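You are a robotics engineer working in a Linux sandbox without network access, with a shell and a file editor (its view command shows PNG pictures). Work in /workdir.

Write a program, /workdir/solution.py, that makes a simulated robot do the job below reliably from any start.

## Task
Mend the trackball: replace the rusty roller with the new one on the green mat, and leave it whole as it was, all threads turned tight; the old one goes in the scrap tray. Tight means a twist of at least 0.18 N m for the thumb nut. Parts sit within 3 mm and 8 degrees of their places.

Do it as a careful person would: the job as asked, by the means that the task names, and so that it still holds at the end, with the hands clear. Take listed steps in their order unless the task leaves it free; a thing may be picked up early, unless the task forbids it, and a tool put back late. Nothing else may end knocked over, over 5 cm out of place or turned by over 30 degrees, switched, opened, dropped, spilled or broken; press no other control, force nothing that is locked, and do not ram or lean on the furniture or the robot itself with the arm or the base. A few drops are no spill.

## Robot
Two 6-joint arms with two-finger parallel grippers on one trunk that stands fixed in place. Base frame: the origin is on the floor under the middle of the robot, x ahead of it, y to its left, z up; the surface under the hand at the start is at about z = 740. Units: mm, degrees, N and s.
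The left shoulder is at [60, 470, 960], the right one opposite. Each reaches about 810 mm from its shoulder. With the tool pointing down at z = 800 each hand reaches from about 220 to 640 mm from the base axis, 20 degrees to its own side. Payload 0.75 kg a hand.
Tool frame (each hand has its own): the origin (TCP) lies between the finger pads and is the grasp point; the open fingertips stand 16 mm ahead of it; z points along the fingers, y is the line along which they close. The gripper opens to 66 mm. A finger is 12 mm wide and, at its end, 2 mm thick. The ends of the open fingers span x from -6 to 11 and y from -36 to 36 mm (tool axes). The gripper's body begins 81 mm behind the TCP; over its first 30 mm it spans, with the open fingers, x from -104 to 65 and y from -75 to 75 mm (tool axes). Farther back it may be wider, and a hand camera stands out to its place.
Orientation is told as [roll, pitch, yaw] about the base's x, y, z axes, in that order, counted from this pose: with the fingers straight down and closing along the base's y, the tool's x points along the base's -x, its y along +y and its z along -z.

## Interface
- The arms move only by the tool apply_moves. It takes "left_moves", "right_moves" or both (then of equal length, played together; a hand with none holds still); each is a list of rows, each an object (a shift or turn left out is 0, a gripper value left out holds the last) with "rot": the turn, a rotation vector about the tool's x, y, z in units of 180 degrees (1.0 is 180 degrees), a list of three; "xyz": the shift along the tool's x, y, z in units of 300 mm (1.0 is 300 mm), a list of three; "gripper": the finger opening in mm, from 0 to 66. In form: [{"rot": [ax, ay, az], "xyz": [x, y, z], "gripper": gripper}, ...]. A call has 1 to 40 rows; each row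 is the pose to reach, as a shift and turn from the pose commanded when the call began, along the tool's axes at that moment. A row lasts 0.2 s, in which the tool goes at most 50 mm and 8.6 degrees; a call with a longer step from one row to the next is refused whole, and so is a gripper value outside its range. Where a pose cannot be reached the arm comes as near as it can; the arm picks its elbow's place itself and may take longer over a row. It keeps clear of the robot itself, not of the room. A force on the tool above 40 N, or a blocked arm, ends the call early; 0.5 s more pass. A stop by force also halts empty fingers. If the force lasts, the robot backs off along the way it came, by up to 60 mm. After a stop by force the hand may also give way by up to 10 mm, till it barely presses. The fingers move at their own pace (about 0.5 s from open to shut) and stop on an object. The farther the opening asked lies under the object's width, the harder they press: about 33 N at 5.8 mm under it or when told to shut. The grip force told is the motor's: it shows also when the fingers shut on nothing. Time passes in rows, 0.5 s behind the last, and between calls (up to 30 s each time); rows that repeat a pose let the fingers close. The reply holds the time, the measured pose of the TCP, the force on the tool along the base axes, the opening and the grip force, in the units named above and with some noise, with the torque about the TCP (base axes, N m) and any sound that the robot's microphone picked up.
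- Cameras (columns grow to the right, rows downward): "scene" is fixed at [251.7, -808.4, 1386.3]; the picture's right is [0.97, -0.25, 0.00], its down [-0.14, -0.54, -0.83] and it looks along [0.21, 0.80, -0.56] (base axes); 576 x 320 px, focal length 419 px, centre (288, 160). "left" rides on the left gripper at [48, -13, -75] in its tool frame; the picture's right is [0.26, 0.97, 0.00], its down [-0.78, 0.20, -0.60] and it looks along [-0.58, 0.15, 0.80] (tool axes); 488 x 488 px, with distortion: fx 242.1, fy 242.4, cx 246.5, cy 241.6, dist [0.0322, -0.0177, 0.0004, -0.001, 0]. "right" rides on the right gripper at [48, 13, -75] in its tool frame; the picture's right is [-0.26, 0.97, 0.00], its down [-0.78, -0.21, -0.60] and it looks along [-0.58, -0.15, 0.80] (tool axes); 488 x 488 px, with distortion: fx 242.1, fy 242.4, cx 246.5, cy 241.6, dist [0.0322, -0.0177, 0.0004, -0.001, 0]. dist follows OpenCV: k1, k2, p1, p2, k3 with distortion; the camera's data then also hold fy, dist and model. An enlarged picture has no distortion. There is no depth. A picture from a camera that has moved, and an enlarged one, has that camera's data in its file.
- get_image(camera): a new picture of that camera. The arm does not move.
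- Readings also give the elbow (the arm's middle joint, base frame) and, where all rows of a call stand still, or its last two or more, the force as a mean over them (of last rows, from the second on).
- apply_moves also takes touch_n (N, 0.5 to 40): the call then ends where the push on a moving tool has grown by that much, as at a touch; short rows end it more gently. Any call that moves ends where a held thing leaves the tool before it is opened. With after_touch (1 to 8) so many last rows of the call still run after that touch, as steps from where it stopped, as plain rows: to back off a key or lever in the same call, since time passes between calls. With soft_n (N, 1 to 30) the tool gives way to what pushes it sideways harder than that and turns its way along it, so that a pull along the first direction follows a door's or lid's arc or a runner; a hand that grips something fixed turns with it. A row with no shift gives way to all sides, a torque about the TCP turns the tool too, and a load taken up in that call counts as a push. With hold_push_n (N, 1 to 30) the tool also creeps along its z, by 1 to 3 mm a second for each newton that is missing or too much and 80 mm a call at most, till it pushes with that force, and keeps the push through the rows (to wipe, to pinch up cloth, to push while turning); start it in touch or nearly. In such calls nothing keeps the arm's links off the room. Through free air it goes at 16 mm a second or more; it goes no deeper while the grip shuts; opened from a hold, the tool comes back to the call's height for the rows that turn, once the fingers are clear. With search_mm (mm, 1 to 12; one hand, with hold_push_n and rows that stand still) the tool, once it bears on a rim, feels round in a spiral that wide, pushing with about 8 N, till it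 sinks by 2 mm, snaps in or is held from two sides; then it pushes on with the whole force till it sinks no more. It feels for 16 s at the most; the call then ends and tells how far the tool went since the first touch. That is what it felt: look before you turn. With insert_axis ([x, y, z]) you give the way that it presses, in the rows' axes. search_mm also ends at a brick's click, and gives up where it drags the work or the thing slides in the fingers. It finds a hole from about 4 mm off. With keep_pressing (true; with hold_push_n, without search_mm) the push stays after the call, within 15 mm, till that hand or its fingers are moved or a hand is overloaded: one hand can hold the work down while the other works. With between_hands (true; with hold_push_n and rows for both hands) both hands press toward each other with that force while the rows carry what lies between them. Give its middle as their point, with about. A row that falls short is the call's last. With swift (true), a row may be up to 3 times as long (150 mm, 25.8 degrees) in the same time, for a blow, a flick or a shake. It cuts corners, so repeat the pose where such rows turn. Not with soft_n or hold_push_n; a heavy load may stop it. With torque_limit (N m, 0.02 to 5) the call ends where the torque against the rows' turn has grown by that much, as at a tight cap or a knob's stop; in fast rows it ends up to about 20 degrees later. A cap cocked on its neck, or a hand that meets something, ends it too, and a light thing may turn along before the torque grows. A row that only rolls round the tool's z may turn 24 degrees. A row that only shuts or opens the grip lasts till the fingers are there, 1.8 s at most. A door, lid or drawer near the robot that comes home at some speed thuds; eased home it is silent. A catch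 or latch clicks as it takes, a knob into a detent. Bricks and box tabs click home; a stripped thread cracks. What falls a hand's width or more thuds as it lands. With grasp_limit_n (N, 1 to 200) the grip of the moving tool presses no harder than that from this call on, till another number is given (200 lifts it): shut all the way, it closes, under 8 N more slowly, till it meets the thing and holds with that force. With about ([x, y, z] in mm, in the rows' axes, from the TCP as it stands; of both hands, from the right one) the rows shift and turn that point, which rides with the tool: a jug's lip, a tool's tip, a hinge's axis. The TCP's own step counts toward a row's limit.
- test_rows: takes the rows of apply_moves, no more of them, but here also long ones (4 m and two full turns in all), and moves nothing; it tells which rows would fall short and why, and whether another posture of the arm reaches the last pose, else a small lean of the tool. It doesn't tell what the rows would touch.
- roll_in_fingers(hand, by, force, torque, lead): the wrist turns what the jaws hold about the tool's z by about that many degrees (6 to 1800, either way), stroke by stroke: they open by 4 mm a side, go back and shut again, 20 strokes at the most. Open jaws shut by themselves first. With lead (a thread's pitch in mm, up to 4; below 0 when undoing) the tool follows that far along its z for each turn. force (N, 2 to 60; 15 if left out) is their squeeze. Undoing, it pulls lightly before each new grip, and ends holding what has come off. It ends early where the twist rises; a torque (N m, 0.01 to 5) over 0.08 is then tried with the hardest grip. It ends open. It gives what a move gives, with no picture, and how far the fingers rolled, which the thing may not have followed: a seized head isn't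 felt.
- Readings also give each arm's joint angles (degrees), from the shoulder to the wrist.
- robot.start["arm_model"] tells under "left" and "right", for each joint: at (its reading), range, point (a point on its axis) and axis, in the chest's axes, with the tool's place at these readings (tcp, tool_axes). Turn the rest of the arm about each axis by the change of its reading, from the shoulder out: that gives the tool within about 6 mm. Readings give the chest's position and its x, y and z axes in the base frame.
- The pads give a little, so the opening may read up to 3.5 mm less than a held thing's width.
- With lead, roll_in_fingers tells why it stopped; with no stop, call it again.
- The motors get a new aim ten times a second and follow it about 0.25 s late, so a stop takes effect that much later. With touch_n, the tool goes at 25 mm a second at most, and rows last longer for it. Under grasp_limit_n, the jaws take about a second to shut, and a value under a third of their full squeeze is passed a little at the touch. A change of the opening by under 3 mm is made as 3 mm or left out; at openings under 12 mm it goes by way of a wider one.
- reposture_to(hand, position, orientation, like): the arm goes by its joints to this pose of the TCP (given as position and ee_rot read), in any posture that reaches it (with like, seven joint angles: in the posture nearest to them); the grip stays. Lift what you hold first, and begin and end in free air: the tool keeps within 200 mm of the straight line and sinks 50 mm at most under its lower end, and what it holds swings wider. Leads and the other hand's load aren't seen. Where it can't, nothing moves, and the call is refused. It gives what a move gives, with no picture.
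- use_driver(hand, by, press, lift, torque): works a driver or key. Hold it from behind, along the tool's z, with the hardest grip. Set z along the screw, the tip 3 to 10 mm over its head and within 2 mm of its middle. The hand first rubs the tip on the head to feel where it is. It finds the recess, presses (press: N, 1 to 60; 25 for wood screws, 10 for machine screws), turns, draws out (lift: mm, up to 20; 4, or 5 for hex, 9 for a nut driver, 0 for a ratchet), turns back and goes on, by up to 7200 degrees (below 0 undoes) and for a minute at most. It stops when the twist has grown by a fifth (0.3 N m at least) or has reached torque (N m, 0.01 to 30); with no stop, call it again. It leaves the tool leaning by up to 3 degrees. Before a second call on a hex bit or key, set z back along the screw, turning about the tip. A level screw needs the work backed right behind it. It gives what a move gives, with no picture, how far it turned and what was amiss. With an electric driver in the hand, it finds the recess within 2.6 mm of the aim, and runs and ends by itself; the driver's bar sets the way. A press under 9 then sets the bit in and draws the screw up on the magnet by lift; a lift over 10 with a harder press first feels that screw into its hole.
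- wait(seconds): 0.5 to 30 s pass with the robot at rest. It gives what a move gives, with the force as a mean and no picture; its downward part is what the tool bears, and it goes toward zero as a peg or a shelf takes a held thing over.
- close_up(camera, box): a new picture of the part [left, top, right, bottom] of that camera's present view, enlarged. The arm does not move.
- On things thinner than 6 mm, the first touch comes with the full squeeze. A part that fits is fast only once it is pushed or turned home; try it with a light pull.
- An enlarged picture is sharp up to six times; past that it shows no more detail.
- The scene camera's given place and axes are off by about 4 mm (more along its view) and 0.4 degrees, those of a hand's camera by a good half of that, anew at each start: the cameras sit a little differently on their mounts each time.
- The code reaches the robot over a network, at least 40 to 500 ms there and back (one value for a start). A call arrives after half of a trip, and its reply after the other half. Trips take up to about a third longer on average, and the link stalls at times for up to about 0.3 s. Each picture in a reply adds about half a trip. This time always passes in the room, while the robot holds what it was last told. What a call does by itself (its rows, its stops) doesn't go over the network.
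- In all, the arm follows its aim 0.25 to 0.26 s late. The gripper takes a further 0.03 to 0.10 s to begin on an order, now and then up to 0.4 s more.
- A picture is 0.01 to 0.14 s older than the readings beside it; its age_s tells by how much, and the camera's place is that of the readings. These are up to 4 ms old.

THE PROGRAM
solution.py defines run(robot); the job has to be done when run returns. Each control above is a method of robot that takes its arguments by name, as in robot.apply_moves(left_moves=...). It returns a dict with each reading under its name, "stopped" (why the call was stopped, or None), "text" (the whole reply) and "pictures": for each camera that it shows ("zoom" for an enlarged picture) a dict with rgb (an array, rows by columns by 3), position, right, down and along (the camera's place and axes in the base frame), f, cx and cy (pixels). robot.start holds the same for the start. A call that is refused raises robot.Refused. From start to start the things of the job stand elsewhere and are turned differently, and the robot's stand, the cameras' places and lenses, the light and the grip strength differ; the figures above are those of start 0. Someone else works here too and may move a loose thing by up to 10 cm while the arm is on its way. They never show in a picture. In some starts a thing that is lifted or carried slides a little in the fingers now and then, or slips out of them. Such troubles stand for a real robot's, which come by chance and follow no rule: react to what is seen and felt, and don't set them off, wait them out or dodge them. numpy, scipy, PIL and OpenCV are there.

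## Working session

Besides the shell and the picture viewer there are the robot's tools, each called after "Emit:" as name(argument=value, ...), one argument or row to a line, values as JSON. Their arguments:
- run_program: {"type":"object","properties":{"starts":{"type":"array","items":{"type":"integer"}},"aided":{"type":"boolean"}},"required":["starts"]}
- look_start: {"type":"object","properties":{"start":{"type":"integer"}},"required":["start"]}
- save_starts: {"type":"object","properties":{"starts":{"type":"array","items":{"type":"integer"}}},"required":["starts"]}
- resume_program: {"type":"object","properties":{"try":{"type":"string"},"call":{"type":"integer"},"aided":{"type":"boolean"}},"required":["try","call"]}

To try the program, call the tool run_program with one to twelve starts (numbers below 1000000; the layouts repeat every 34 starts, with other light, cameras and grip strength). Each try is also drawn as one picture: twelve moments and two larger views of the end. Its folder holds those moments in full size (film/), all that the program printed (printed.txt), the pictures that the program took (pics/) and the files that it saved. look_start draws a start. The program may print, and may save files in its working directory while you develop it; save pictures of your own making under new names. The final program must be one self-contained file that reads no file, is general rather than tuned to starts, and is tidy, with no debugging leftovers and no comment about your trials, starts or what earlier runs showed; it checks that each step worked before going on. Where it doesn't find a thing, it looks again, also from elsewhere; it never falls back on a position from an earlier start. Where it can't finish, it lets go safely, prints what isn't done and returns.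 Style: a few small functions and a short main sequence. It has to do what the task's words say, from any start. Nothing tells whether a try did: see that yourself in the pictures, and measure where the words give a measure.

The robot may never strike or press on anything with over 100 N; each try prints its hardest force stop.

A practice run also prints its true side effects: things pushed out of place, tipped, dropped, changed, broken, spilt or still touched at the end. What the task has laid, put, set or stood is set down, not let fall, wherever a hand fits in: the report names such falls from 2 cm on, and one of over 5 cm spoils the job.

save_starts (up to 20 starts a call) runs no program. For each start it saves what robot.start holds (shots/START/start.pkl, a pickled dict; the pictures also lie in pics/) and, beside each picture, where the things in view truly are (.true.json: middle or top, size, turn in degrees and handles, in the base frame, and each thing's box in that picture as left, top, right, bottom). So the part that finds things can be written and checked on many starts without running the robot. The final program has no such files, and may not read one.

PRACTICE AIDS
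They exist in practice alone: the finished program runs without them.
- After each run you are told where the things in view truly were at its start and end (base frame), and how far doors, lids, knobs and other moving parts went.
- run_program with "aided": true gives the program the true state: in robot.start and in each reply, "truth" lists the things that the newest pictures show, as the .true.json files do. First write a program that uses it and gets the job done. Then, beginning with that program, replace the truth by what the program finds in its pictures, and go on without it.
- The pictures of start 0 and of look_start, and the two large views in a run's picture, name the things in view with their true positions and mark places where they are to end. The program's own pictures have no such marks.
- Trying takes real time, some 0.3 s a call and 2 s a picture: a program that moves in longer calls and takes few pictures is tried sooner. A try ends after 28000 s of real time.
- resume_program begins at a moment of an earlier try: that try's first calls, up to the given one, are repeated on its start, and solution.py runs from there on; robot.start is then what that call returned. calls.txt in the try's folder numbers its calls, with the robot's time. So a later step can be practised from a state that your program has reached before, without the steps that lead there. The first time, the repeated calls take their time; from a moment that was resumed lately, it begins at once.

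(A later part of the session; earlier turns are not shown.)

Emit:
run_program(
  starts=[0,3,4,23,26,29,30,10,1,13],
  aided=true,
)

```text
start 0: the program ran to its end; ended at 17 s after 14 calls; force stops 0; side effects: none; picture: runs/016_start0/film.png
truly, at the start (base frame, mm): roller middle [582.0, 75.0, 747.0], turned 110.0 degrees; yellow ball middle [445.0, 80.0, 786.0], turned -90.0 degrees; trackball cover middle [445.0, 80.0, 799.0], turned -90.0 degrees; thumb nut middle [397.0, 128.0, 804.0], turned -90.0 degrees; thumb nut middle [493.0, 32.0, 804.0], turned -90.0 degrees; scrap tray top [392.0, -163.0, 751.0], turned 175.0 degrees; trackball case middle [445.0, 80.0, 777.0], turned -90.0 degrees; scrap tray middle [392.0, -163.0, 758.0], turned 175.0 degrees; green mat middle [415.0, 80.0, 751.0], turned -90.0 degrees; pink arcade button middle [505.0, 460.0, 756.0], turned 90.0 degrees; yellow cloth middle [403.0, -347.0, 759.0], its own corners [[445.0, -449.0, 741.0], [428.0, -341.0, 741.0], [294.0, -259.0, 742.0], [481.0, -343.0, 742.0]], 25% lying open; gamepad leaflet middle [719.0, 190.0, 873.0], turned -90.0 degrees; teal arcade button middle [577.0, 460.0, 756.0], turned 90.0 degrees; orange arcade button middle [505.0, 528.0, 756.0], turned 90.0 degrees
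truly, at the end (base frame, mm): roller middle [582.0, 75.0, 747.0], turned 110.0 degrees; trackball cover middle [445.0, 80.0, 799.0], turned -90.0 degrees; thumb nut middle [397.0, 128.0, 804.0], turned -90.0 degrees; scrap tray top [392.0, -163.0, 751.0], turned 175.0 degrees; trackball case middle [445.0, 80.0, 777.0], turned -90.0 degrees; green mat middle [415.0, 80.0, 751.0], turned -90.0 degrees; yellow cloth middle [403.0, -347.0, 759.0], its own corners [[445.0, -449.0, 741.0], [428.0, -341.0, 741.0], [294.0, -259.0, 742.0], [481.0, -343.0, 742.0]], 25% lying open; pocket spray middle [305.0, -557.0, 783.0], turned -90.0 degrees; dusting brush middle [305.0, -620.0, 777.0], turned -90.0 degrees; gamepad leaflet middle [719.0, 190.0, 873.0], turned -90.0 degrees; scrap tray middle [392.0, -163.0, 758.0], turned 175.0 degrees; yellow arcade button middle [649.0, 460.0, 756.0], turned 90.0 degrees; blue spray cap middle [305.0, -683.0, 753.0], turned 90.0 degrees; swab tube middle [305.0, -746.0, 780.0], turned -90.0 degrees; black tray middle [470.0, -675.0, 754.0], turned -90.0 degrees; trackball leaflet middle [719.0, -245.0, 873.0], turned -90.0 degrees
Traceback (most recent call last):
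  File "solution.py", line 532, in run
    try: experiment(spy)
         ~~~~~~~~~~^^^^^
  File "solution.py", line 546, in experiment
    a.move(a.hand((x,s*y,z),s*yaw)); t=a.tcp; pic=a.look(MAT); out.append('%.1f/%d'%(norm(gap(a.tcp,t)[:3]),pic.located.hits.sum()))
    ~~~~~~^^^^^^^^^^^^^^^^^^^^^^^^^
  File "solution.py", line 441, in move
    self.send(orders[first:first + 40], [] if grip is None else [grip], **options)
    ~~~~~~~~~^^^^^^^^^^^^^^^^^^^^^^^^^^^^^^^^^^^^^^^^^^^^^^^^^^^^^^^^^^^^^^^^^^^^^
  File "solution.py", line 402, in send
    self.read(self.robot.apply_moves(**{self.side + "_moves": rows}, **options))
              ~~~~~~~~~~~~~~~~~~~~~~^^^^^^^^^^^^^^^^^^^^^^^^^^^^^^^^^^^^^^^^^^^
  File "solution.py", line 503, in call
    r=getattr(s.r,name)(**kw); s.n+=1; s.log.append((name,kw,r)); return r
Refused: row 1 steps farther than a row can; nothing moved

start 3: the program ran to its end; ended at 17 s after 14 calls; force stops 0; side effects: none; picture: runs/016_start3/film.png
truly, at the start (base frame, mm): roller middle [314.0, 75.0, 746.0], turned -122.0 degrees; yellow ball middle [495.0, 130.0, 786.0], turned -90.0 degrees; trackball cover middle [495.0, 130.0, 799.0], turned -90.0 degrees; thumb nut middle [447.0, 178.0, 804.0], turned -90.0 degrees; thumb nut middle [543.0, 82.0, 804.0], turned -90.0 degrees; scrap tray top [535.0, -35.0, 751.0], turned 34.0 degrees; trackball case middle [495.0, 130.0, 777.0], turned -90.0 degrees; green mat middle [465.0, 130.0, 751.0], turned -90.0 degrees; scrap tray middle [535.0, -35.0, 758.0], turned 34.0 degrees; yellow cloth middle [453.0, -297.0, 759.0], its own corners [[495.0, -399.0, 741.0], [479.0, -291.0, 741.0], [344.0, -209.0, 742.0], [531.0, -293.0, 742.0]], 25% lying open
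truly, at the end (base frame, mm): roller middle [314.0, 75.0, 746.0], turned -122.0 degrees; yellow ball middle [495.0, 130.0, 786.0], turned -90.0 degrees; trackball cover middle [495.0, 130.0, 799.0], turned -90.0 degrees; thumb nut middle [447.0, 178.0, 804.0], turned -90.0 degrees; thumb nut middle [543.0, 82.0, 804.0], turned -90.0 degrees; scrap tray top [535.0, -35.0, 751.0], turned 34.0 degrees; trackball case middle [495.0, 130.0, 777.0], turned -90.0 degrees; green mat middle [465.0, 130.0, 751.0], turned -90.0 degrees; pocket spray middle [355.0, -507.0, 783.0], turned -90.0 degrees; pink arcade button middle [555.0, 510.0, 756.0], turned 90.0 degrees; yellow cloth middle [453.0, -297.0, 759.0], its own corners [[495.0, -399.0, 741.0], [479.0, -291.0, 741.0], [344.0, -209.0, 742.0], [531.0, -293.0, 742.0]], 25% lying open; dusting brush middle [355.0, -570.0, 777.0], turned -90.0 degrees; teal arcade button middle [627.0, 510.0, 756.0], turned 90.0 degrees; gamepad leaflet middle [769.0, 240.0, 873.0], turned -90.0 degrees; orange arcade button middle [555.0, 578.0, 756.0], turned 90.0 degrees; scrap tray middle [535.0, -35.0, 758.0], turned 34.0 degrees
Traceback (most recent call last):
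  File "solution.py", line 532, in run
    try: experiment(spy)
         ~~~~~~~~~~^^^^^
  File "solution.py", line 546, in experiment
    a.move(a.hand((x,s*y,z),s*yaw)); t=a.tcp; pic=a.look(MAT); out.append('%.1f/%d'%(norm(gap(a.tcp,t)[:3]),pic.located.hits.sum()))
    ~~~~~~^^^^^^^^^^^^^^^^^^^^^^^^^
  File "solution.py", line 441, in move
    self.send(orders[first:first + 40], [] if grip is None else [grip], **options)
    ~~~~~~~~~^^^^^^^^^^^^^^^^^^^^^^^^^^^^^^^^^^^^^^^^^^^^^^^^^^^^^^^^^^^^^^^^^^^^^
  File "solution.py", line 402, in send
    self.read(self.robot.apply_moves(**{self.side + "_moves": rows}, **options))
              ~~~~~~~~~~~~~~~~~~~~~~^^^^^^^^^^^^^^^^^^^^^^^^^^^^^^^^^^^^^^^^^^^
  File "solution.py", line 503, in call
    r=getattr(s.r,name)(**kw); s.n+=1; s.log.append((name,kw,r)); return r
Refused: row 1 steps farther than a row can; nothing moved

start 4: the program ran to its end; ended at 21 s after 14 calls; force stops 0; side effects: none; picture: runs/016_start4/film.png
truly, at the start (base frame, mm): roller middle [288.0, -50.0, 753.0], turned 122.0 degrees; yellow ball middle [445.0, 30.0, 786.0], turned -90.0 degrees; trackball cover middle [445.0, 30.0, 799.0], turned -90.0 degrees; thumb nut middle [397.0, 78.0, 804.0], turned -90.0 degrees; thumb nut middle [493.0, -18.0, 804.0], turned -90.0 degrees; scrap tray top [459.0, -149.0, 751.0], turned 120.0 degrees; trackball case middle [445.0, 30.0, 777.0], turned -90.0 degrees; green mat middle [415.0, 30.0, 751.0], turned -90.0 degrees; scrap tray middle [459.0, -149.0, 758.0], turned 120.0 degrees; yellow cloth middle [403.0, -397.0, 759.0], its own corners [[445.0, -499.0, 741.0], [428.0, -391.0, 741.0], [294.0, -309.0, 742.0], [481.0, -393.0, 742.0]], 25% lying open; pink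 arcade button middle [505.0, 410.0, 756.0], turned 90.0 degrees; gamepad leaflet middle [719.0, 140.0, 873.0], turned -90.0 degrees
truly, at the end (base frame, mm): roller middle [288.0, -50.0, 753.0], turned 122.0 degrees; yellow ball middle [445.0, 30.0, 786.0], turned -90.0 degrees; trackball cover middle [445.0, 30.0, 799.0], turned -90.0 degrees; thumb nut middle [397.0, 78.0, 804.0], turned -90.0 degrees; thumb nut middle [493.0, -18.0, 804.0], turned -90.0 degrees; scrap tray top [459.0, -149.0, 751.0], turned 120.0 degrees; trackball case middle [445.0, 30.0, 777.0], turned -90.0 degrees; green mat middle [415.0, 30.0, 751.0], turned -90.0 degrees; pink arcade button middle [505.0, 410.0, 756.0], turned 90.0 degrees; yellow cloth middle [403.0, -397.0, 759.0], its own corners [[445.0, -499.0, 741.0], [428.0, -391.0, 741.0], [294.0, -309.0, 742.0], [481.0, -393.0, 742.0]], 25% lying open; teal arcade button middle [577.0, 410.0, 756.0], turned 90.0 degrees; pocket spray middle [305.0, -607.0, 783.0], turned -90.0 degrees; orange arcade button middle [505.0, 478.0, 756.0], turned 90.0 degrees; gamepad leaflet middle [719.0, 140.0, 873.0], turned -90.0 degrees; white arcade button middle [577.0, 478.0, 756.0], turned 90.0 degrees; yellow arcade button middle [649.0, 410.0, 756.0], turned 90.0 degrees
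Traceback (most recent call last):
  File "solution.py", line 532, in run
    try: experiment(spy)
         ~~~~~~~~~~^^^^^
  File "solution.py", line 546, in experiment
    a.move(a.hand((x,s*y,z),s*yaw)); t=a.tcp; pic=a.look(MAT); out.append('%.1f/%d'%(norm(gap(a.tcp,t)[:3]),pic.located.hits.sum()))
    ~~~~~~^^^^^^^^^^^^^^^^^^^^^^^^^
  File "solution.py", line 441, in move
    self.send(orders[first:first + 40], [] if grip is None else [grip], **options)
    ~~~~~~~~~^^^^^^^^^^^^^^^^^^^^^^^^^^^^^^^^^^^^^^^^^^^^^^^^^^^^^^^^^^^^^^^^^^^^^
  File "solution.py", line 402, in send
    self.read(self.robot.apply_moves(**{self.side + "_moves": rows}, **options))
              ~~~~~~~~~~~~~~~~~~~~~~^^^^^^^^^^^^^^^^^^^^^^^^^^^^^^^^^^^^^^^^^^^
  File "solution.py", line 503, in call
    r=getattr(s.r,name)(**kw); s.n+=1; s.log.append((name,kw,r)); return r
Refused: row 1 steps farther than a row can; nothing moved

start 23: the program ran to its end; ended at 19 s after 14 calls; force stops 0; side effects: none; picture: runs/016_start23/film.png
truly, at the start (base frame, mm): roller middle [232.0, 57.0, 747.0], turned 119.0 degrees; yellow ball middle [445.0, 180.0, 786.0], turned -90.0 degrees; trackball cover middle [445.0, 180.0, 799.0], turned -90.0 degrees; thumb nut middle [397.0, 228.0, 804.0], turned -90.0 degrees; thumb nut middle [493.0, 132.0, 804.0], turned -90.0 degrees; scrap tray top [526.0, 30.0, 751.0], turned 90.0 degrees; scrap tray middle [526.0, 30.0, 758.0], turned 90.0 degrees; trackball case middle [445.0, 180.0, 777.0], turned -90.0 degrees; green mat middle [415.0, 180.0, 751.0], turned -90.0 degrees; yellow cloth middle [403.0, -247.0, 759.0], its own corners [[445.0, -349.0, 741.0], [428.0, -241.0, 741.0], [294.0, -159.0, 742.0], [481.0, -243.0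, 742.0]], 25% lying open; gamepad leaflet middle [719.0, 290.0, 873.0], turned -90.0 degrees; trackball leaflet middle [749.0, -145.0, 873.0], turned -90.0 degrees; pink arcade button middle [505.0, 560.0, 756.0], turned 90.0 degrees
truly, at the end (base frame, mm): roller middle [232.0, 57.0, 747.0], turned 119.0 degrees; trackball cover middle [445.0, 180.0, 799.0], turned -90.0 degrees; thumb nut middle [397.0, 228.0, 804.0], turned -90.0 degrees; trackball case middle [445.0, 180.0, 777.0], turned -90.0 degrees; green mat middle [415.0, 180.0, 751.0], turned -90.0 degrees; pocket spray middle [305.0, -457.0, 783.0], turned -90.0 degrees; dusting brush middle [305.0, -520.0, 777.0], turned -90.0 degrees; pink arcade button middle [505.0, 560.0, 756.0], turned 90.0 degrees; yellow cloth middle [403.0, -247.0, 759.0], its own corners [[445.0, -349.0, 741.0], [428.0, -241.0, 741.0], [294.0, -159.0, 742.0], [481.0, -243.0, 742.0]], 25% lying open; teal arcade button middle [577.0, 560.0, 756.0], turned 90.0 degrees; blue spray cap middle [305.0, -583.0, 753.0], turned 90.0 degrees; gamepad leaflet middle [719.0, 290.0, 873.0], turned -90.0 degrees; orange arcade button middle [505.0, 628.0, 756.0], turned 90.0 degrees; scrap tray middle [526.0, 30.0, 758.0], turned 90.0 degrees; swab tube middle [305.0, -646.0, 780.0], turned -90.0 degrees; yellow arcade button middle [649.0, 560.0, 756.0], turned 90.0 degrees
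Traceback (most recent call last):
  File "solution.py", line 532, in run
    try: experiment(spy)
         ~~~~~~~~~~^^^^^
  File "solution.py", line 546, in experiment
    a.move(a.hand((x,s*y,z),s*yaw)); t=a.tcp; pic=a.look(MAT); out.append('%.1f/%d'%(norm(gap(a.tcp,t)[:3]),pic.located.hits.sum()))
    ~~~~~~^^^^^^^^^^^^^^^^^^^^^^^^^
  File "solution.py", line 441, in move
    self.send(orders[first:first + 40], [] if grip is None else [grip], **options)
    ~~~~~~~~~^^^^^^^^^^^^^^^^^^^^^^^^^^^^^^^^^^^^^^^^^^^^^^^^^^^^^^^^^^^^^^^^^^^^^
  File "solution.py", line 402, in send
    self.read(self.robot.apply_moves(**{self.side + "_moves": rows}, **options))
              ~~~~~~~~~~~~~~~~~~~~~~^^^^^^^^^^^^^^^^^^^^^^^^^^^^^^^^^^^^^^^^^^^
  File "solution.py", line 503, in call
    r=getattr(s.r,name)(**kw); s.n+=1; s.log.append((name,kw,r)); return r
Refused: row 1 steps farther than a row can; nothing moved

start 26: the program ran to its end; ended at 22 s after 14 calls; force stops 0; side effects: none; picture: runs/016_start26/film.png
truly, at the start (base frame, mm): roller middle [303.0, -135.0, 747.0], turned -137.0 degrees; yellow ball middle [495.0, 80.0, 786.0], turned -90.0 degrees; trackball cover middle [495.0, 80.0, 799.0], turned -90.0 degrees; thumb nut middle [447.0, 128.0, 804.0], turned -90.0 degrees; thumb nut middle [543.0, 32.0, 804.0], turned -90.0 degrees; scrap tray top [478.0, -122.0, 751.0], turned -174.0 degrees; scrap tray middle [478.0, -122.0, 758.0], turned -174.0 degrees; yellow cloth middle [453.0, -347.0, 759.0], its own corners [[495.0, -449.0, 741.0], [478.0, -341.0, 741.0], [344.0, -259.0, 742.0], [531.0, -343.0, 742.0]], 25% lying open; trackball case middle [495.0, 80.0, 777.0], turned -90.0 degrees; green mat middle [465.0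, 80.0, 751.0], turned -90.0 degrees; trackball leaflet middle [769.0, -245.0, 873.0], turned -90.0 degrees; pocket spray middle [355.0, -557.0, 783.0], turned -90.0 degrees
truly, at the end (base frame, mm): roller middle [303.0, -135.0, 747.0], turned -137.0 degrees; yellow ball middle [495.0, 80.0, 786.0], turned -90.0 degrees; trackball cover middle [495.0, 80.0, 799.0], turned -90.0 degrees; thumb nut middle [447.0, 128.0, 804.0], turned -90.0 degrees; thumb nut middle [543.0, 32.0, 804.0], turned -90.0 degrees; scrap tray top [478.0, -122.0, 751.0], turned -174.0 degrees; trackball case middle [495.0, 80.0, 777.0], turned -90.0 degrees; green mat middle [465.0, 80.0, 751.0], turned -90.0 degrees; pink arcade button middle [555.0, 460.0, 756.0], turned 90.0 degrees; pocket spray middle [355.0, -557.0, 783.0], turned -90.0 degrees; yellow cloth middle [453.0, -347.0, 759.0], its own corners [[495.0, -449.0, 741.0], [478.0, -341.0, 741.0], [344.0, -259.0, 742.0], [531.0, -343.0, 742.0]], 25% lying open; teal arcade button middle [627.0, 460.0, 756.0], turned 90.0 degrees; dusting brush middle [355.0, -620.0, 777.0], turned -90.0 degrees; orange arcade button middle [555.0, 528.0, 756.0], turned 90.0 degrees; gamepad leaflet middle [769.0, 190.0, 873.0], turned -90.0 degrees; yellow arcade button middle [699.0, 460.0, 756.0], turned 90.0 degrees
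Traceback (most recent call last):
  File "solution.py", line 532, in run
    try: experiment(spy)
         ~~~~~~~~~~^^^^^
  File "solution.py", line 546, in experiment
    a.move(a.hand((x,s*y,z),s*yaw)); t=a.tcp; pic=a.look(MAT); out.append('%.1f/%d'%(norm(gap(a.tcp,t)[:3]),pic.located.hits.sum()))
    ~~~~~~^^^^^^^^^^^^^^^^^^^^^^^^^
  File "solution.py", line 441, in move
    self.send(orders[first:first + 40], [] if grip is None else [grip], **options)
    ~~~~~~~~~^^^^^^^^^^^^^^^^^^^^^^^^^^^^^^^^^^^^^^^^^^^^^^^^^^^^^^^^^^^^^^^^^^^^^
  File "solution.py", line 402, in send
    self.read(self.robot.apply_moves(**{self.side + "_moves": rows}, **options))
              ~~~~~~~~~~~~~~~~~~~~~~^^^^^^^^^^^^^^^^^^^^^^^^^^^^^^^^^^^^^^^^^^^
  File "solution.py", line 503, in call
    r=getattr(s.r,name)(**kw); s.n+=1; s.log.append((name,kw,r)); return r
Refused: row 1 steps farther than a row can; nothing moved

start 29: the program ran to its end; ended at 21 s after 14 calls; force stops 0; side effects: none; picture: runs/016_start29/film.png
truly, at the start (base frame, mm): roller middle [594.0, 134.0, 747.0], turned -126.0 degrees; yellow ball middle [445.0, 180.0, 786.0], turned -90.0 degrees; trackball cover middle [445.0, 180.0, 799.0], turned -90.0 degrees; thumb nut middle [397.0, 228.0, 804.0], turned -90.0 degrees; thumb nut middle [493.0, 132.0, 804.0], turned -90.0 degrees; scrap tray top [472.0, 20.0, 751.0], turned 41.0 degrees; scrap tray middle [472.0, 20.0, 758.0], turned 41.0 degrees; yellow cloth middle [403.0, -247.0, 759.0], its own corners [[445.0, -349.0, 741.0], [428.0, -241.0, 741.0], [294.0, -159.0, 742.0], [481.0, -243.0, 742.0]], 25% lying open; trackball case middle [445.0, 180.0, 777.0], turned -90.0 degrees; green mat middle [415.0, 180.0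, 751.0], turned -90.0 degrees; trackball leaflet middle [719.0, -145.0, 873.0], turned -90.0 degrees; gamepad leaflet middle [719.0, 290.0, 873.0], turned -90.0 degrees; pocket spray middle [305.0, -457.0, 783.0], turned -90.0 degrees
truly, at the end (base frame, mm): roller middle [594.0, 134.0, 747.0], turned -126.0 degrees; yellow ball middle [445.0, 180.0, 786.0], turned -90.0 degrees; trackball cover middle [445.0, 180.0, 799.0], turned -90.0 degrees; thumb nut middle [397.0, 228.0, 804.0], turned -90.0 degrees; thumb nut middle [493.0, 132.0, 804.0], turned -90.0 degrees; scrap tray top [472.0, 20.0, 751.0], turned 41.0 degrees; trackball case middle [445.0, 180.0, 777.0], turned -90.0 degrees; green mat middle [415.0, 180.0, 751.0], turned -90.0 degrees; pocket spray middle [305.0, -457.0, 783.0], turned -90.0 degrees; dusting brush middle [305.0, -520.0, 777.0], turned -90.0 degrees; yellow cloth middle [403.0, -247.0, 759.0], its own corners [[445.0, -349.0, 741.0], [428.0, -241.0, 741.0], [294.0, -159.0, 742.0], [481.0, -243.0, 742.0]], 25% lying open; blue spray cap middle [305.0, -583.0, 753.0], turned 90.0 degrees; gamepad leaflet middle [719.0, 290.0, 873.0], turned -90.0 degrees; scrap tray middle [472.0, 20.0, 758.0], turned 41.0 degrees; swab tube middle [305.0, -646.0, 780.0], turned -90.0 degrees; yellow arcade button middle [649.0, 560.0, 756.0], turned 90.0 degrees
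Traceback (most recent call last):
  File "solution.py", line 532, in run
    try: experiment(spy)
         ~~~~~~~~~~^^^^^
  File "solution.py", line 546, in experiment
    a.move(a.hand((x,s*y,z),s*yaw)); t=a.tcp; pic=a.look(MAT); out.append('%.1f/%d'%(norm(gap(a.tcp,t)[:3]),pic.located.hits.sum()))
    ~~~~~~^^^^^^^^^^^^^^^^^^^^^^^^^
  File "solution.py", line 441, in move
    self.send(orders[first:first + 40], [] if grip is None else [grip], **options)
    ~~~~~~~~~^^^^^^^^^^^^^^^^^^^^^^^^^^^^^^^^^^^^^^^^^^^^^^^^^^^^^^^^^^^^^^^^^^^^^
  File "solution.py", line 402, in send
    self.read(self.robot.apply_moves(**{self.side + "_moves": rows}, **options))
              ~~~~~~~~~~~~~~~~~~~~~~^^^^^^^^^^^^^^^^^^^^^^^^^^^^^^^^^^^^^^^^^^^
  File "solution.py", line 503, in call
    r=getattr(s.r,name)(**kw); s.n+=1; s.log.append((name,kw,r)); return r
Refused: row 1 steps farther than a row can; nothing moved

start 30: the program ran to its end; ended at 21 s after 14 calls; force stops 0; side effects: none; picture: runs/016_start30/film.png
truly, at the start (base frame, mm): roller middle [444.0, 226.0, 753.0], turned -175.0 degrees; yellow ball middle [495.0, 130.0, 786.0], turned -90.0 degrees; trackball cover middle [495.0, 130.0, 799.0], turned -90.0 degrees; thumb nut middle [447.0, 178.0, 804.0], turned -90.0 degrees; thumb nut middle [543.0, 82.0, 804.0], turned -90.0 degrees; scrap tray top [327.0, 136.0, 751.0], turned -89.0 degrees; scrap tray middle [326.0, 136.0, 758.0], turned -89.0 degrees; pink arcade button middle [555.0, 510.0, 756.0], turned 90.0 degrees; trackball case middle [495.0, 130.0, 777.0], turned -90.0 degrees; green mat middle [465.0, 130.0, 751.0], turned -90.0 degrees; teal arcade button middle [627.0, 510.0, 756.0], turned 90.0 degrees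; yellow cloth middle [453.0, -297.0, 759.0], its own corners [[495.0, -399.0, 741.0], [479.0, -291.0, 741.0], [344.0, -209.0, 742.0], [531.0, -293.0, 742.0]], 25% lying open; white arcade button middle [627.0, 578.0, 756.0], turned 90.0 degrees; gamepad leaflet middle [769.0, 240.0, 873.0], turned -90.0 degrees; yellow arcade button middle [699.0, 510.0, 756.0], turned 90.0 degrees
truly, at the end (base frame, mm): roller middle [444.0, 226.0, 753.0], turned -175.0 degrees; yellow ball middle [495.0, 130.0, 786.0], turned -90.0 degrees; trackball cover middle [495.0, 130.0, 799.0], turned -90.0 degrees; thumb nut middle [447.0, 178.0, 804.0], turned -90.0 degrees; thumb nut middle [543.0, 82.0, 804.0], turned -90.0 degrees; scrap tray top [327.0, 136.0, 751.0], turned -89.0 degrees; trackball case middle [495.0, 130.0, 777.0], turned -90.0 degrees; green mat middle [465.0, 130.0, 751.0], turned -90.0 degrees; scrap tray middle [326.0, 136.0, 758.0], turned -89.0 degrees; pocket spray middle [355.0, -507.0, 783.0], turned -90.0 degrees; yellow cloth middle [453.0, -297.0, 759.0], its own corners [[495.0, -399.0, 741.0], [479.0, -291.0, 741.0], [344.0, -209.0, 742.0], [531.0, -293.0, 742.0]], 25% lying open; dusting brush middle [355.0, -570.0, 777.0], turned -90.0 degrees; gamepad leaflet middle [769.0, 240.0, 873.0], turned -90.0 degrees; blue spray cap middle [355.0, -633.0, 753.0], turned 90.0 degrees; swab tube middle [355.0, -696.0, 780.0], turned -90.0 degrees; black tray middle [520.0, -625.0, 754.0], turned -90.0 degrees
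Traceback (most recent call last):
  File "solution.py", line 532, in run
    try: experiment(spy)
         ~~~~~~~~~~^^^^^
  File "solution.py", line 546, in experiment
    a.move(a.hand((x,s*y,z),s*yaw)); t=a.tcp; pic=a.look(MAT); out.append('%.1f/%d'%(norm(gap(a.tcp,t)[:3]),pic.located.hits.sum()))
    ~~~~~~^^^^^^^^^^^^^^^^^^^^^^^^^
  File "solution.py", line 441, in move
    self.send(orders[first:first + 40], [] if grip is None else [grip], **options)
    ~~~~~~~~~^^^^^^^^^^^^^^^^^^^^^^^^^^^^^^^^^^^^^^^^^^^^^^^^^^^^^^^^^^^^^^^^^^^^^
  File "solution.py", line 402, in send
    self.read(self.robot.apply_moves(**{self.side + "_moves": rows}, **options))
              ~~~~~~~~~~~~~~~~~~~~~~^^^^^^^^^^^^^^^^^^^^^^^^^^^^^^^^^^^^^^^^^^^
  File "solution.py", line 503, in call
    r=getattr(s.r,name)(**kw); s.n+=1; s.log.append((name,kw,r)); return r
Refused: row 1 steps farther than a row can; nothing moved

start 10: the program ran to its end; ended at 19 s after 14 calls; force stops 0; side effects: none; picture: runs/016_start10/film.png
truly, at the start (base frame, mm): roller middle [415.0, 187.0, 753.0], turned 68.0 degrees; yellow ball middle [495.0, 80.0, 786.0], turned -90.0 degrees; trackball cover middle [495.0, 80.0, 799.0], turned -90.0 degrees; thumb nut middle [447.0, 128.0, 804.0], turned -90.0 degrees; thumb nut middle [543.0, 32.0, 804.0], turned -90.0 degrees; scrap tray top [358.0, 11.0, 751.0], turned 89.0 degrees; scrap tray middle [358.0, 11.0, 758.0], turned 89.0 degrees; pink arcade button middle [555.0, 460.0, 756.0], turned 90.0 degrees; trackball case middle [495.0, 80.0, 777.0], turned -90.0 degrees; green mat middle [465.0, 80.0, 751.0], turned -90.0 degrees; teal arcade button middle [627.0, 460.0, 756.0], turned 90.0 degrees; yellow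 cloth middle [453.0, -347.0, 759.0], its own corners [[495.0, -449.0, 741.0], [479.0, -341.0, 741.0], [344.0, -259.0, 742.0], [531.0, -343.0, 742.0]], 25% lying open; yellow arcade button middle [699.0, 460.0, 756.0], turned 90.0 degrees; gamepad leaflet middle [769.0, 190.0, 873.0], turned -90.0 degrees; blue arcade button middle [699.0, 528.0, 756.0], turned 90.0 degrees
truly, at the end (base frame, mm): roller middle [415.0, 187.0, 753.0], turned 68.0 degrees; yellow ball middle [495.0, 80.0, 786.0], turned -90.0 degrees; trackball cover middle [495.0, 80.0, 799.0], turned -90.0 degrees; thumb nut middle [447.0, 128.0, 804.0], turned -90.0 degrees; thumb nut middle [543.0, 32.0, 804.0], turned -90.0 degrees; scrap tray top [358.0, 11.0, 751.0], turned 89.0 degrees; trackball case middle [495.0, 80.0, 777.0], turned -90.0 degrees; green mat middle [465.0, 80.0, 751.0], turned -90.0 degrees; scrap tray middle [358.0, 11.0, 758.0], turned 89.0 degrees; yellow cloth middle [453.0, -347.0, 759.0], its own corners [[495.0, -449.0, 741.0], [479.0, -341.0, 741.0], [344.0, -259.0, 742.0], [531.0, -343.0, 742.0]], 25% lying open; pocket spray middle [355.0, -557.0, 783.0], turned -90.0 degrees; dusting brush middle [355.0, -620.0, 777.0], turned -90.0 degrees; gamepad leaflet middle [769.0, 190.0, 873.0], turned -90.0 degrees; yellow arcade button middle [699.0, 460.0, 756.0], turned 90.0 degrees; blue spray cap middle [355.0, -683.0, 753.0], turned 90.0 degrees; swab tube middle [355.0, -746.0, 780.0], turned -90.0 degrees
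Traceback (most recent call last):
  File "solution.py", line 532, in run
    try: experiment(spy)
         ~~~~~~~~~~^^^^^
  File "solution.py", line 546, in experiment
    a.move(a.hand((x,s*y,z),s*yaw)); t=a.tcp; pic=a.look(MAT); out.append('%.1f/%d'%(norm(gap(a.tcp,t)[:3]),pic.located.hits.sum()))
    ~~~~~~^^^^^^^^^^^^^^^^^^^^^^^^^
  File "solution.py", line 441, in move
    self.send(orders[first:first + 40], [] if grip is None else [grip], **options)
    ~~~~~~~~~^^^^^^^^^^^^^^^^^^^^^^^^^^^^^^^^^^^^^^^^^^^^^^^^^^^^^^^^^^^^^^^^^^^^^
  File "solution.py", line 402, in send
    self.read(self.robot.apply_moves(**{self.side + "_moves": rows}, **options))
              ~~~~~~~~~~~~~~~~~~~~~~^^^^^^^^^^^^^^^^^^^^^^^^^^^^^^^^^^^^^^^^^^^
  File "solution.py", line 503, in call
    r=getattr(s.r,name)(**kw); s.n+=1; s.log.append((name,kw,r)); return r
Refused: row 1 steps farther than a row can; nothing moved

start 1: the program ran to its end; ended at 15 s after 14 calls; force stops 0; side effects: none; picture: runs/016_start1/film.png
truly, at the start (base frame, mm): roller middle [287.0, -133.0, 753.0], turned 69.0 degrees; yellow ball middle [395.0, -20.0, 786.0], turned -90.0 degrees; trackball cover middle [395.0, -20.0, 799.0], turned -90.0 degrees; thumb nut middle [347.0, 28.0, 804.0], turned -90.0 degrees; thumb nut middle [443.0, -68.0, 804.0], turned -90.0 degrees; scrap tray top [414.0, -200.0, 751.0], turned -80.0 degrees; scrap tray middle [414.0, -200.0, 758.0], turned -80.0 degrees; trackball case middle [395.0, -20.0, 777.0], turned -90.0 degrees; green mat middle [365.0, -20.0, 751.0], turned -90.0 degrees; yellow cloth middle [353.0, -447.0, 759.0], its own corners [[395.0, -549.0, 741.0], [378.0, -441.0, 741.0], [244.0, -359.0, 742.0], [431.0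, -443.0, 742.0]], 25% lying open; gamepad leaflet middle [669.0, 90.0, 873.0], turned -90.0 degrees; trackball leaflet middle [669.0, -345.0, 873.0], turned -90.0 degrees; pink arcade button middle [455.0, 360.0, 756.0], turned 90.0 degrees; teal arcade button middle [527.0, 360.0, 756.0], turned 90.0 degrees; orange arcade button middle [455.0, 428.0, 756.0], turned 90.0 degrees
truly, at the end (base frame, mm): roller middle [287.0, -133.0, 753.0], turned 69.0 degrees; yellow ball middle [395.0, -20.0, 786.0], turned -90.0 degrees; trackball cover middle [395.0, -20.0, 799.0], turned -90.0 degrees; thumb nut middle [347.0, 28.0, 804.0], turned -90.0 degrees; scrap tray top [414.0, -200.0, 751.0], turned -80.0 degrees; trackball case middle [395.0, -20.0, 777.0], turned -90.0 degrees; green mat middle [365.0, -20.0, 751.0], turned -90.0 degrees; pink arcade button middle [455.0, 360.0, 756.0], turned 90.0 degrees; yellow cloth middle [353.0, -447.0, 759.0], its own corners [[395.0, -549.0, 741.0], [378.0, -441.0, 741.0], [244.0, -359.0, 742.0], [431.0, -443.0, 742.0]], 25% lying open; teal arcade button middle [527.0, 360.0, 756.0], turned 90.0 degrees; gamepad leaflet middle [669.0, 90.0, 873.0], turned -90.0 degrees; scrap tray middle [414.0, -200.0, 758.0], turned -80.0 degrees; white arcade button middle [527.0, 428.0, 756.0], turned 90.0 degrees; yellow arcade button middle [599.0, 360.0, 756.0], turned 90.0 degrees; pocket spray middle [255.0, -657.0, 783.0], turned -90.0 degrees; trackball leaflet middle [669.0, -345.0, 873.0], turned -90.0 degrees
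Traceback (most recent call last):
  File "solution.py", line 532, in run
    try: experiment(spy)
         ~~~~~~~~~~^^^^^
  File "solution.py", line 546, in experiment
    a.move(a.hand((x,s*y,z),s*yaw)); t=a.tcp; pic=a.look(MAT); out.append('%.1f/%d'%(norm(gap(a.tcp,t)[:3]),pic.located.hits.sum()))
    ~~~~~~^^^^^^^^^^^^^^^^^^^^^^^^^
  File "solution.py", line 441, in move
    self.send(orders[first:first + 40], [] if grip is None else [grip], **options)
    ~~~~~~~~~^^^^^^^^^^^^^^^^^^^^^^^^^^^^^^^^^^^^^^^^^^^^^^^^^^^^^^^^^^^^^^^^^^^^^
  File "solution.py", line 402, in send
    self.read(self.robot.apply_moves(**{self.side + "_moves": rows}, **options))
              ~~~~~~~~~~~~~~~~~~~~~~^^^^^^^^^^^^^^^^^^^^^^^^^^^^^^^^^^^^^^^^^^^
  File "solution.py", line 503, in call
    r=getattr(s.r,name)(**kw); s.n+=1; s.log.append((name,kw,r)); return r
Refused: row 1 steps farther than a row can; nothing moved

start 13: the program ran to its end; ended at 17 s after 14 calls; force stops 0; side effects: none; picture: runs/016_start13/film.png
truly, at the start (base frame, mm): roller middle [383.0, 273.0, 753.0], turned -2.0 degrees; yellow ball middle [495.0, 180.0, 786.0], turned -90.0 degrees; trackball cover middle [495.0, 180.0, 799.0], turned -90.0 degrees; thumb nut middle [447.0, 228.0, 804.0], turned -90.0 degrees; thumb nut middle [543.0, 132.0, 804.0], turned -90.0 degrees; scrap tray top [552.0, 5.0, 751.0], turned 70.0 degrees; scrap tray middle [552.0, 5.0, 758.0], turned 70.0 degrees; yellow cloth middle [453.0, -247.0, 759.0], its own corners [[495.0, -349.0, 741.0], [478.0, -241.0, 741.0], [344.0, -159.0, 742.0], [531.0, -243.0, 742.0]], 25% lying open; green mat middle [465.0, 180.0, 751.0], turned -90.0 degrees; trackball case middle [495.0, 180.0,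 777.0], turned -90.0 degrees; pink arcade button middle [555.0, 560.0, 756.0], turned 90.0 degrees; teal arcade button middle [627.0, 560.0, 756.0], turned 90.0 degrees
truly, at the end (base frame, mm): roller middle [383.0, 273.0, 753.0], turned -2.0 degrees; trackball cover middle [495.0, 180.0, 799.0], turned -90.0 degrees; thumb nut middle [447.0, 228.0, 804.0], turned -90.0 degrees; trackball case middle [495.0, 180.0, 777.0], turned -90.0 degrees; green mat middle [465.0, 180.0, 751.0], turned -90.0 degrees; pocket spray middle [355.0, -457.0, 783.0], turned -90.0 degrees; dusting brush middle [355.0, -520.0, 777.0], turned -90.0 degrees; blue spray cap middle [355.0, -583.0, 753.0], turned 90.0 degrees; yellow cloth middle [453.0, -247.0, 759.0], its own corners [[495.0, -349.0, 741.0], [478.0, -241.0, 741.0], [344.0, -159.0, 742.0], [531.0, -243.0, 742.0]], 25% lying open; gamepad leaflet middle [769.0, 290.0, 873.0], turned -90.0 degrees; swab tube middle [355.0, -646.0, 780.0], turned -90.0 degrees; black tray middle [520.0, -575.0, 754.0], turned -90.0 degrees; red tube cap middle [355.0, -709.0, 750.0], turned 90.0 degrees
Traceback (most recent call last):
  File "solution.py", line 532, in run
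    try: experiment(spy)
         ~~~~~~~~~~^^^^^
  File "solution.py", line 546, in experiment
    a.move(a.hand((x,s*y,z),s*yaw)); t=a.tcp; pic=a.look(MAT); out.append('%.1f/%d'%(norm(gap(a.tcp,t)[:3]),pic.located.hits.sum()))
    ~~~~~~^^^^^^^^^^^^^^^^^^^^^^^^^
  File "solution.py", line 441, in move
    self.send(orders[first:first + 40], [] if grip is None else [grip], **options)
    ~~~~~~~~~^^^^^^^^^^^^^^^^^^^^^^^^^^^^^^^^^^^^^^^^^^^^^^^^^^^^^^^^^^^^^^^^^^^^^
  File "solution.py", line 402, in send
    self.read(self.robot.apply_moves(**{self.side + "_moves": rows}, **options))
              ~~~~~~~~~~~~~~~~~~~~~~^^^^^^^^^^^^^^^^^^^^^^^^^^^^^^^^^^^^^^^^^^^
  File "solution.py", line 503, in call
    r=getattr(s.r,name)(**kw); s.n+=1; s.log.append((name,kw,r)); return r
Refused: row 1 steps farther than a row can; nothing moved
```

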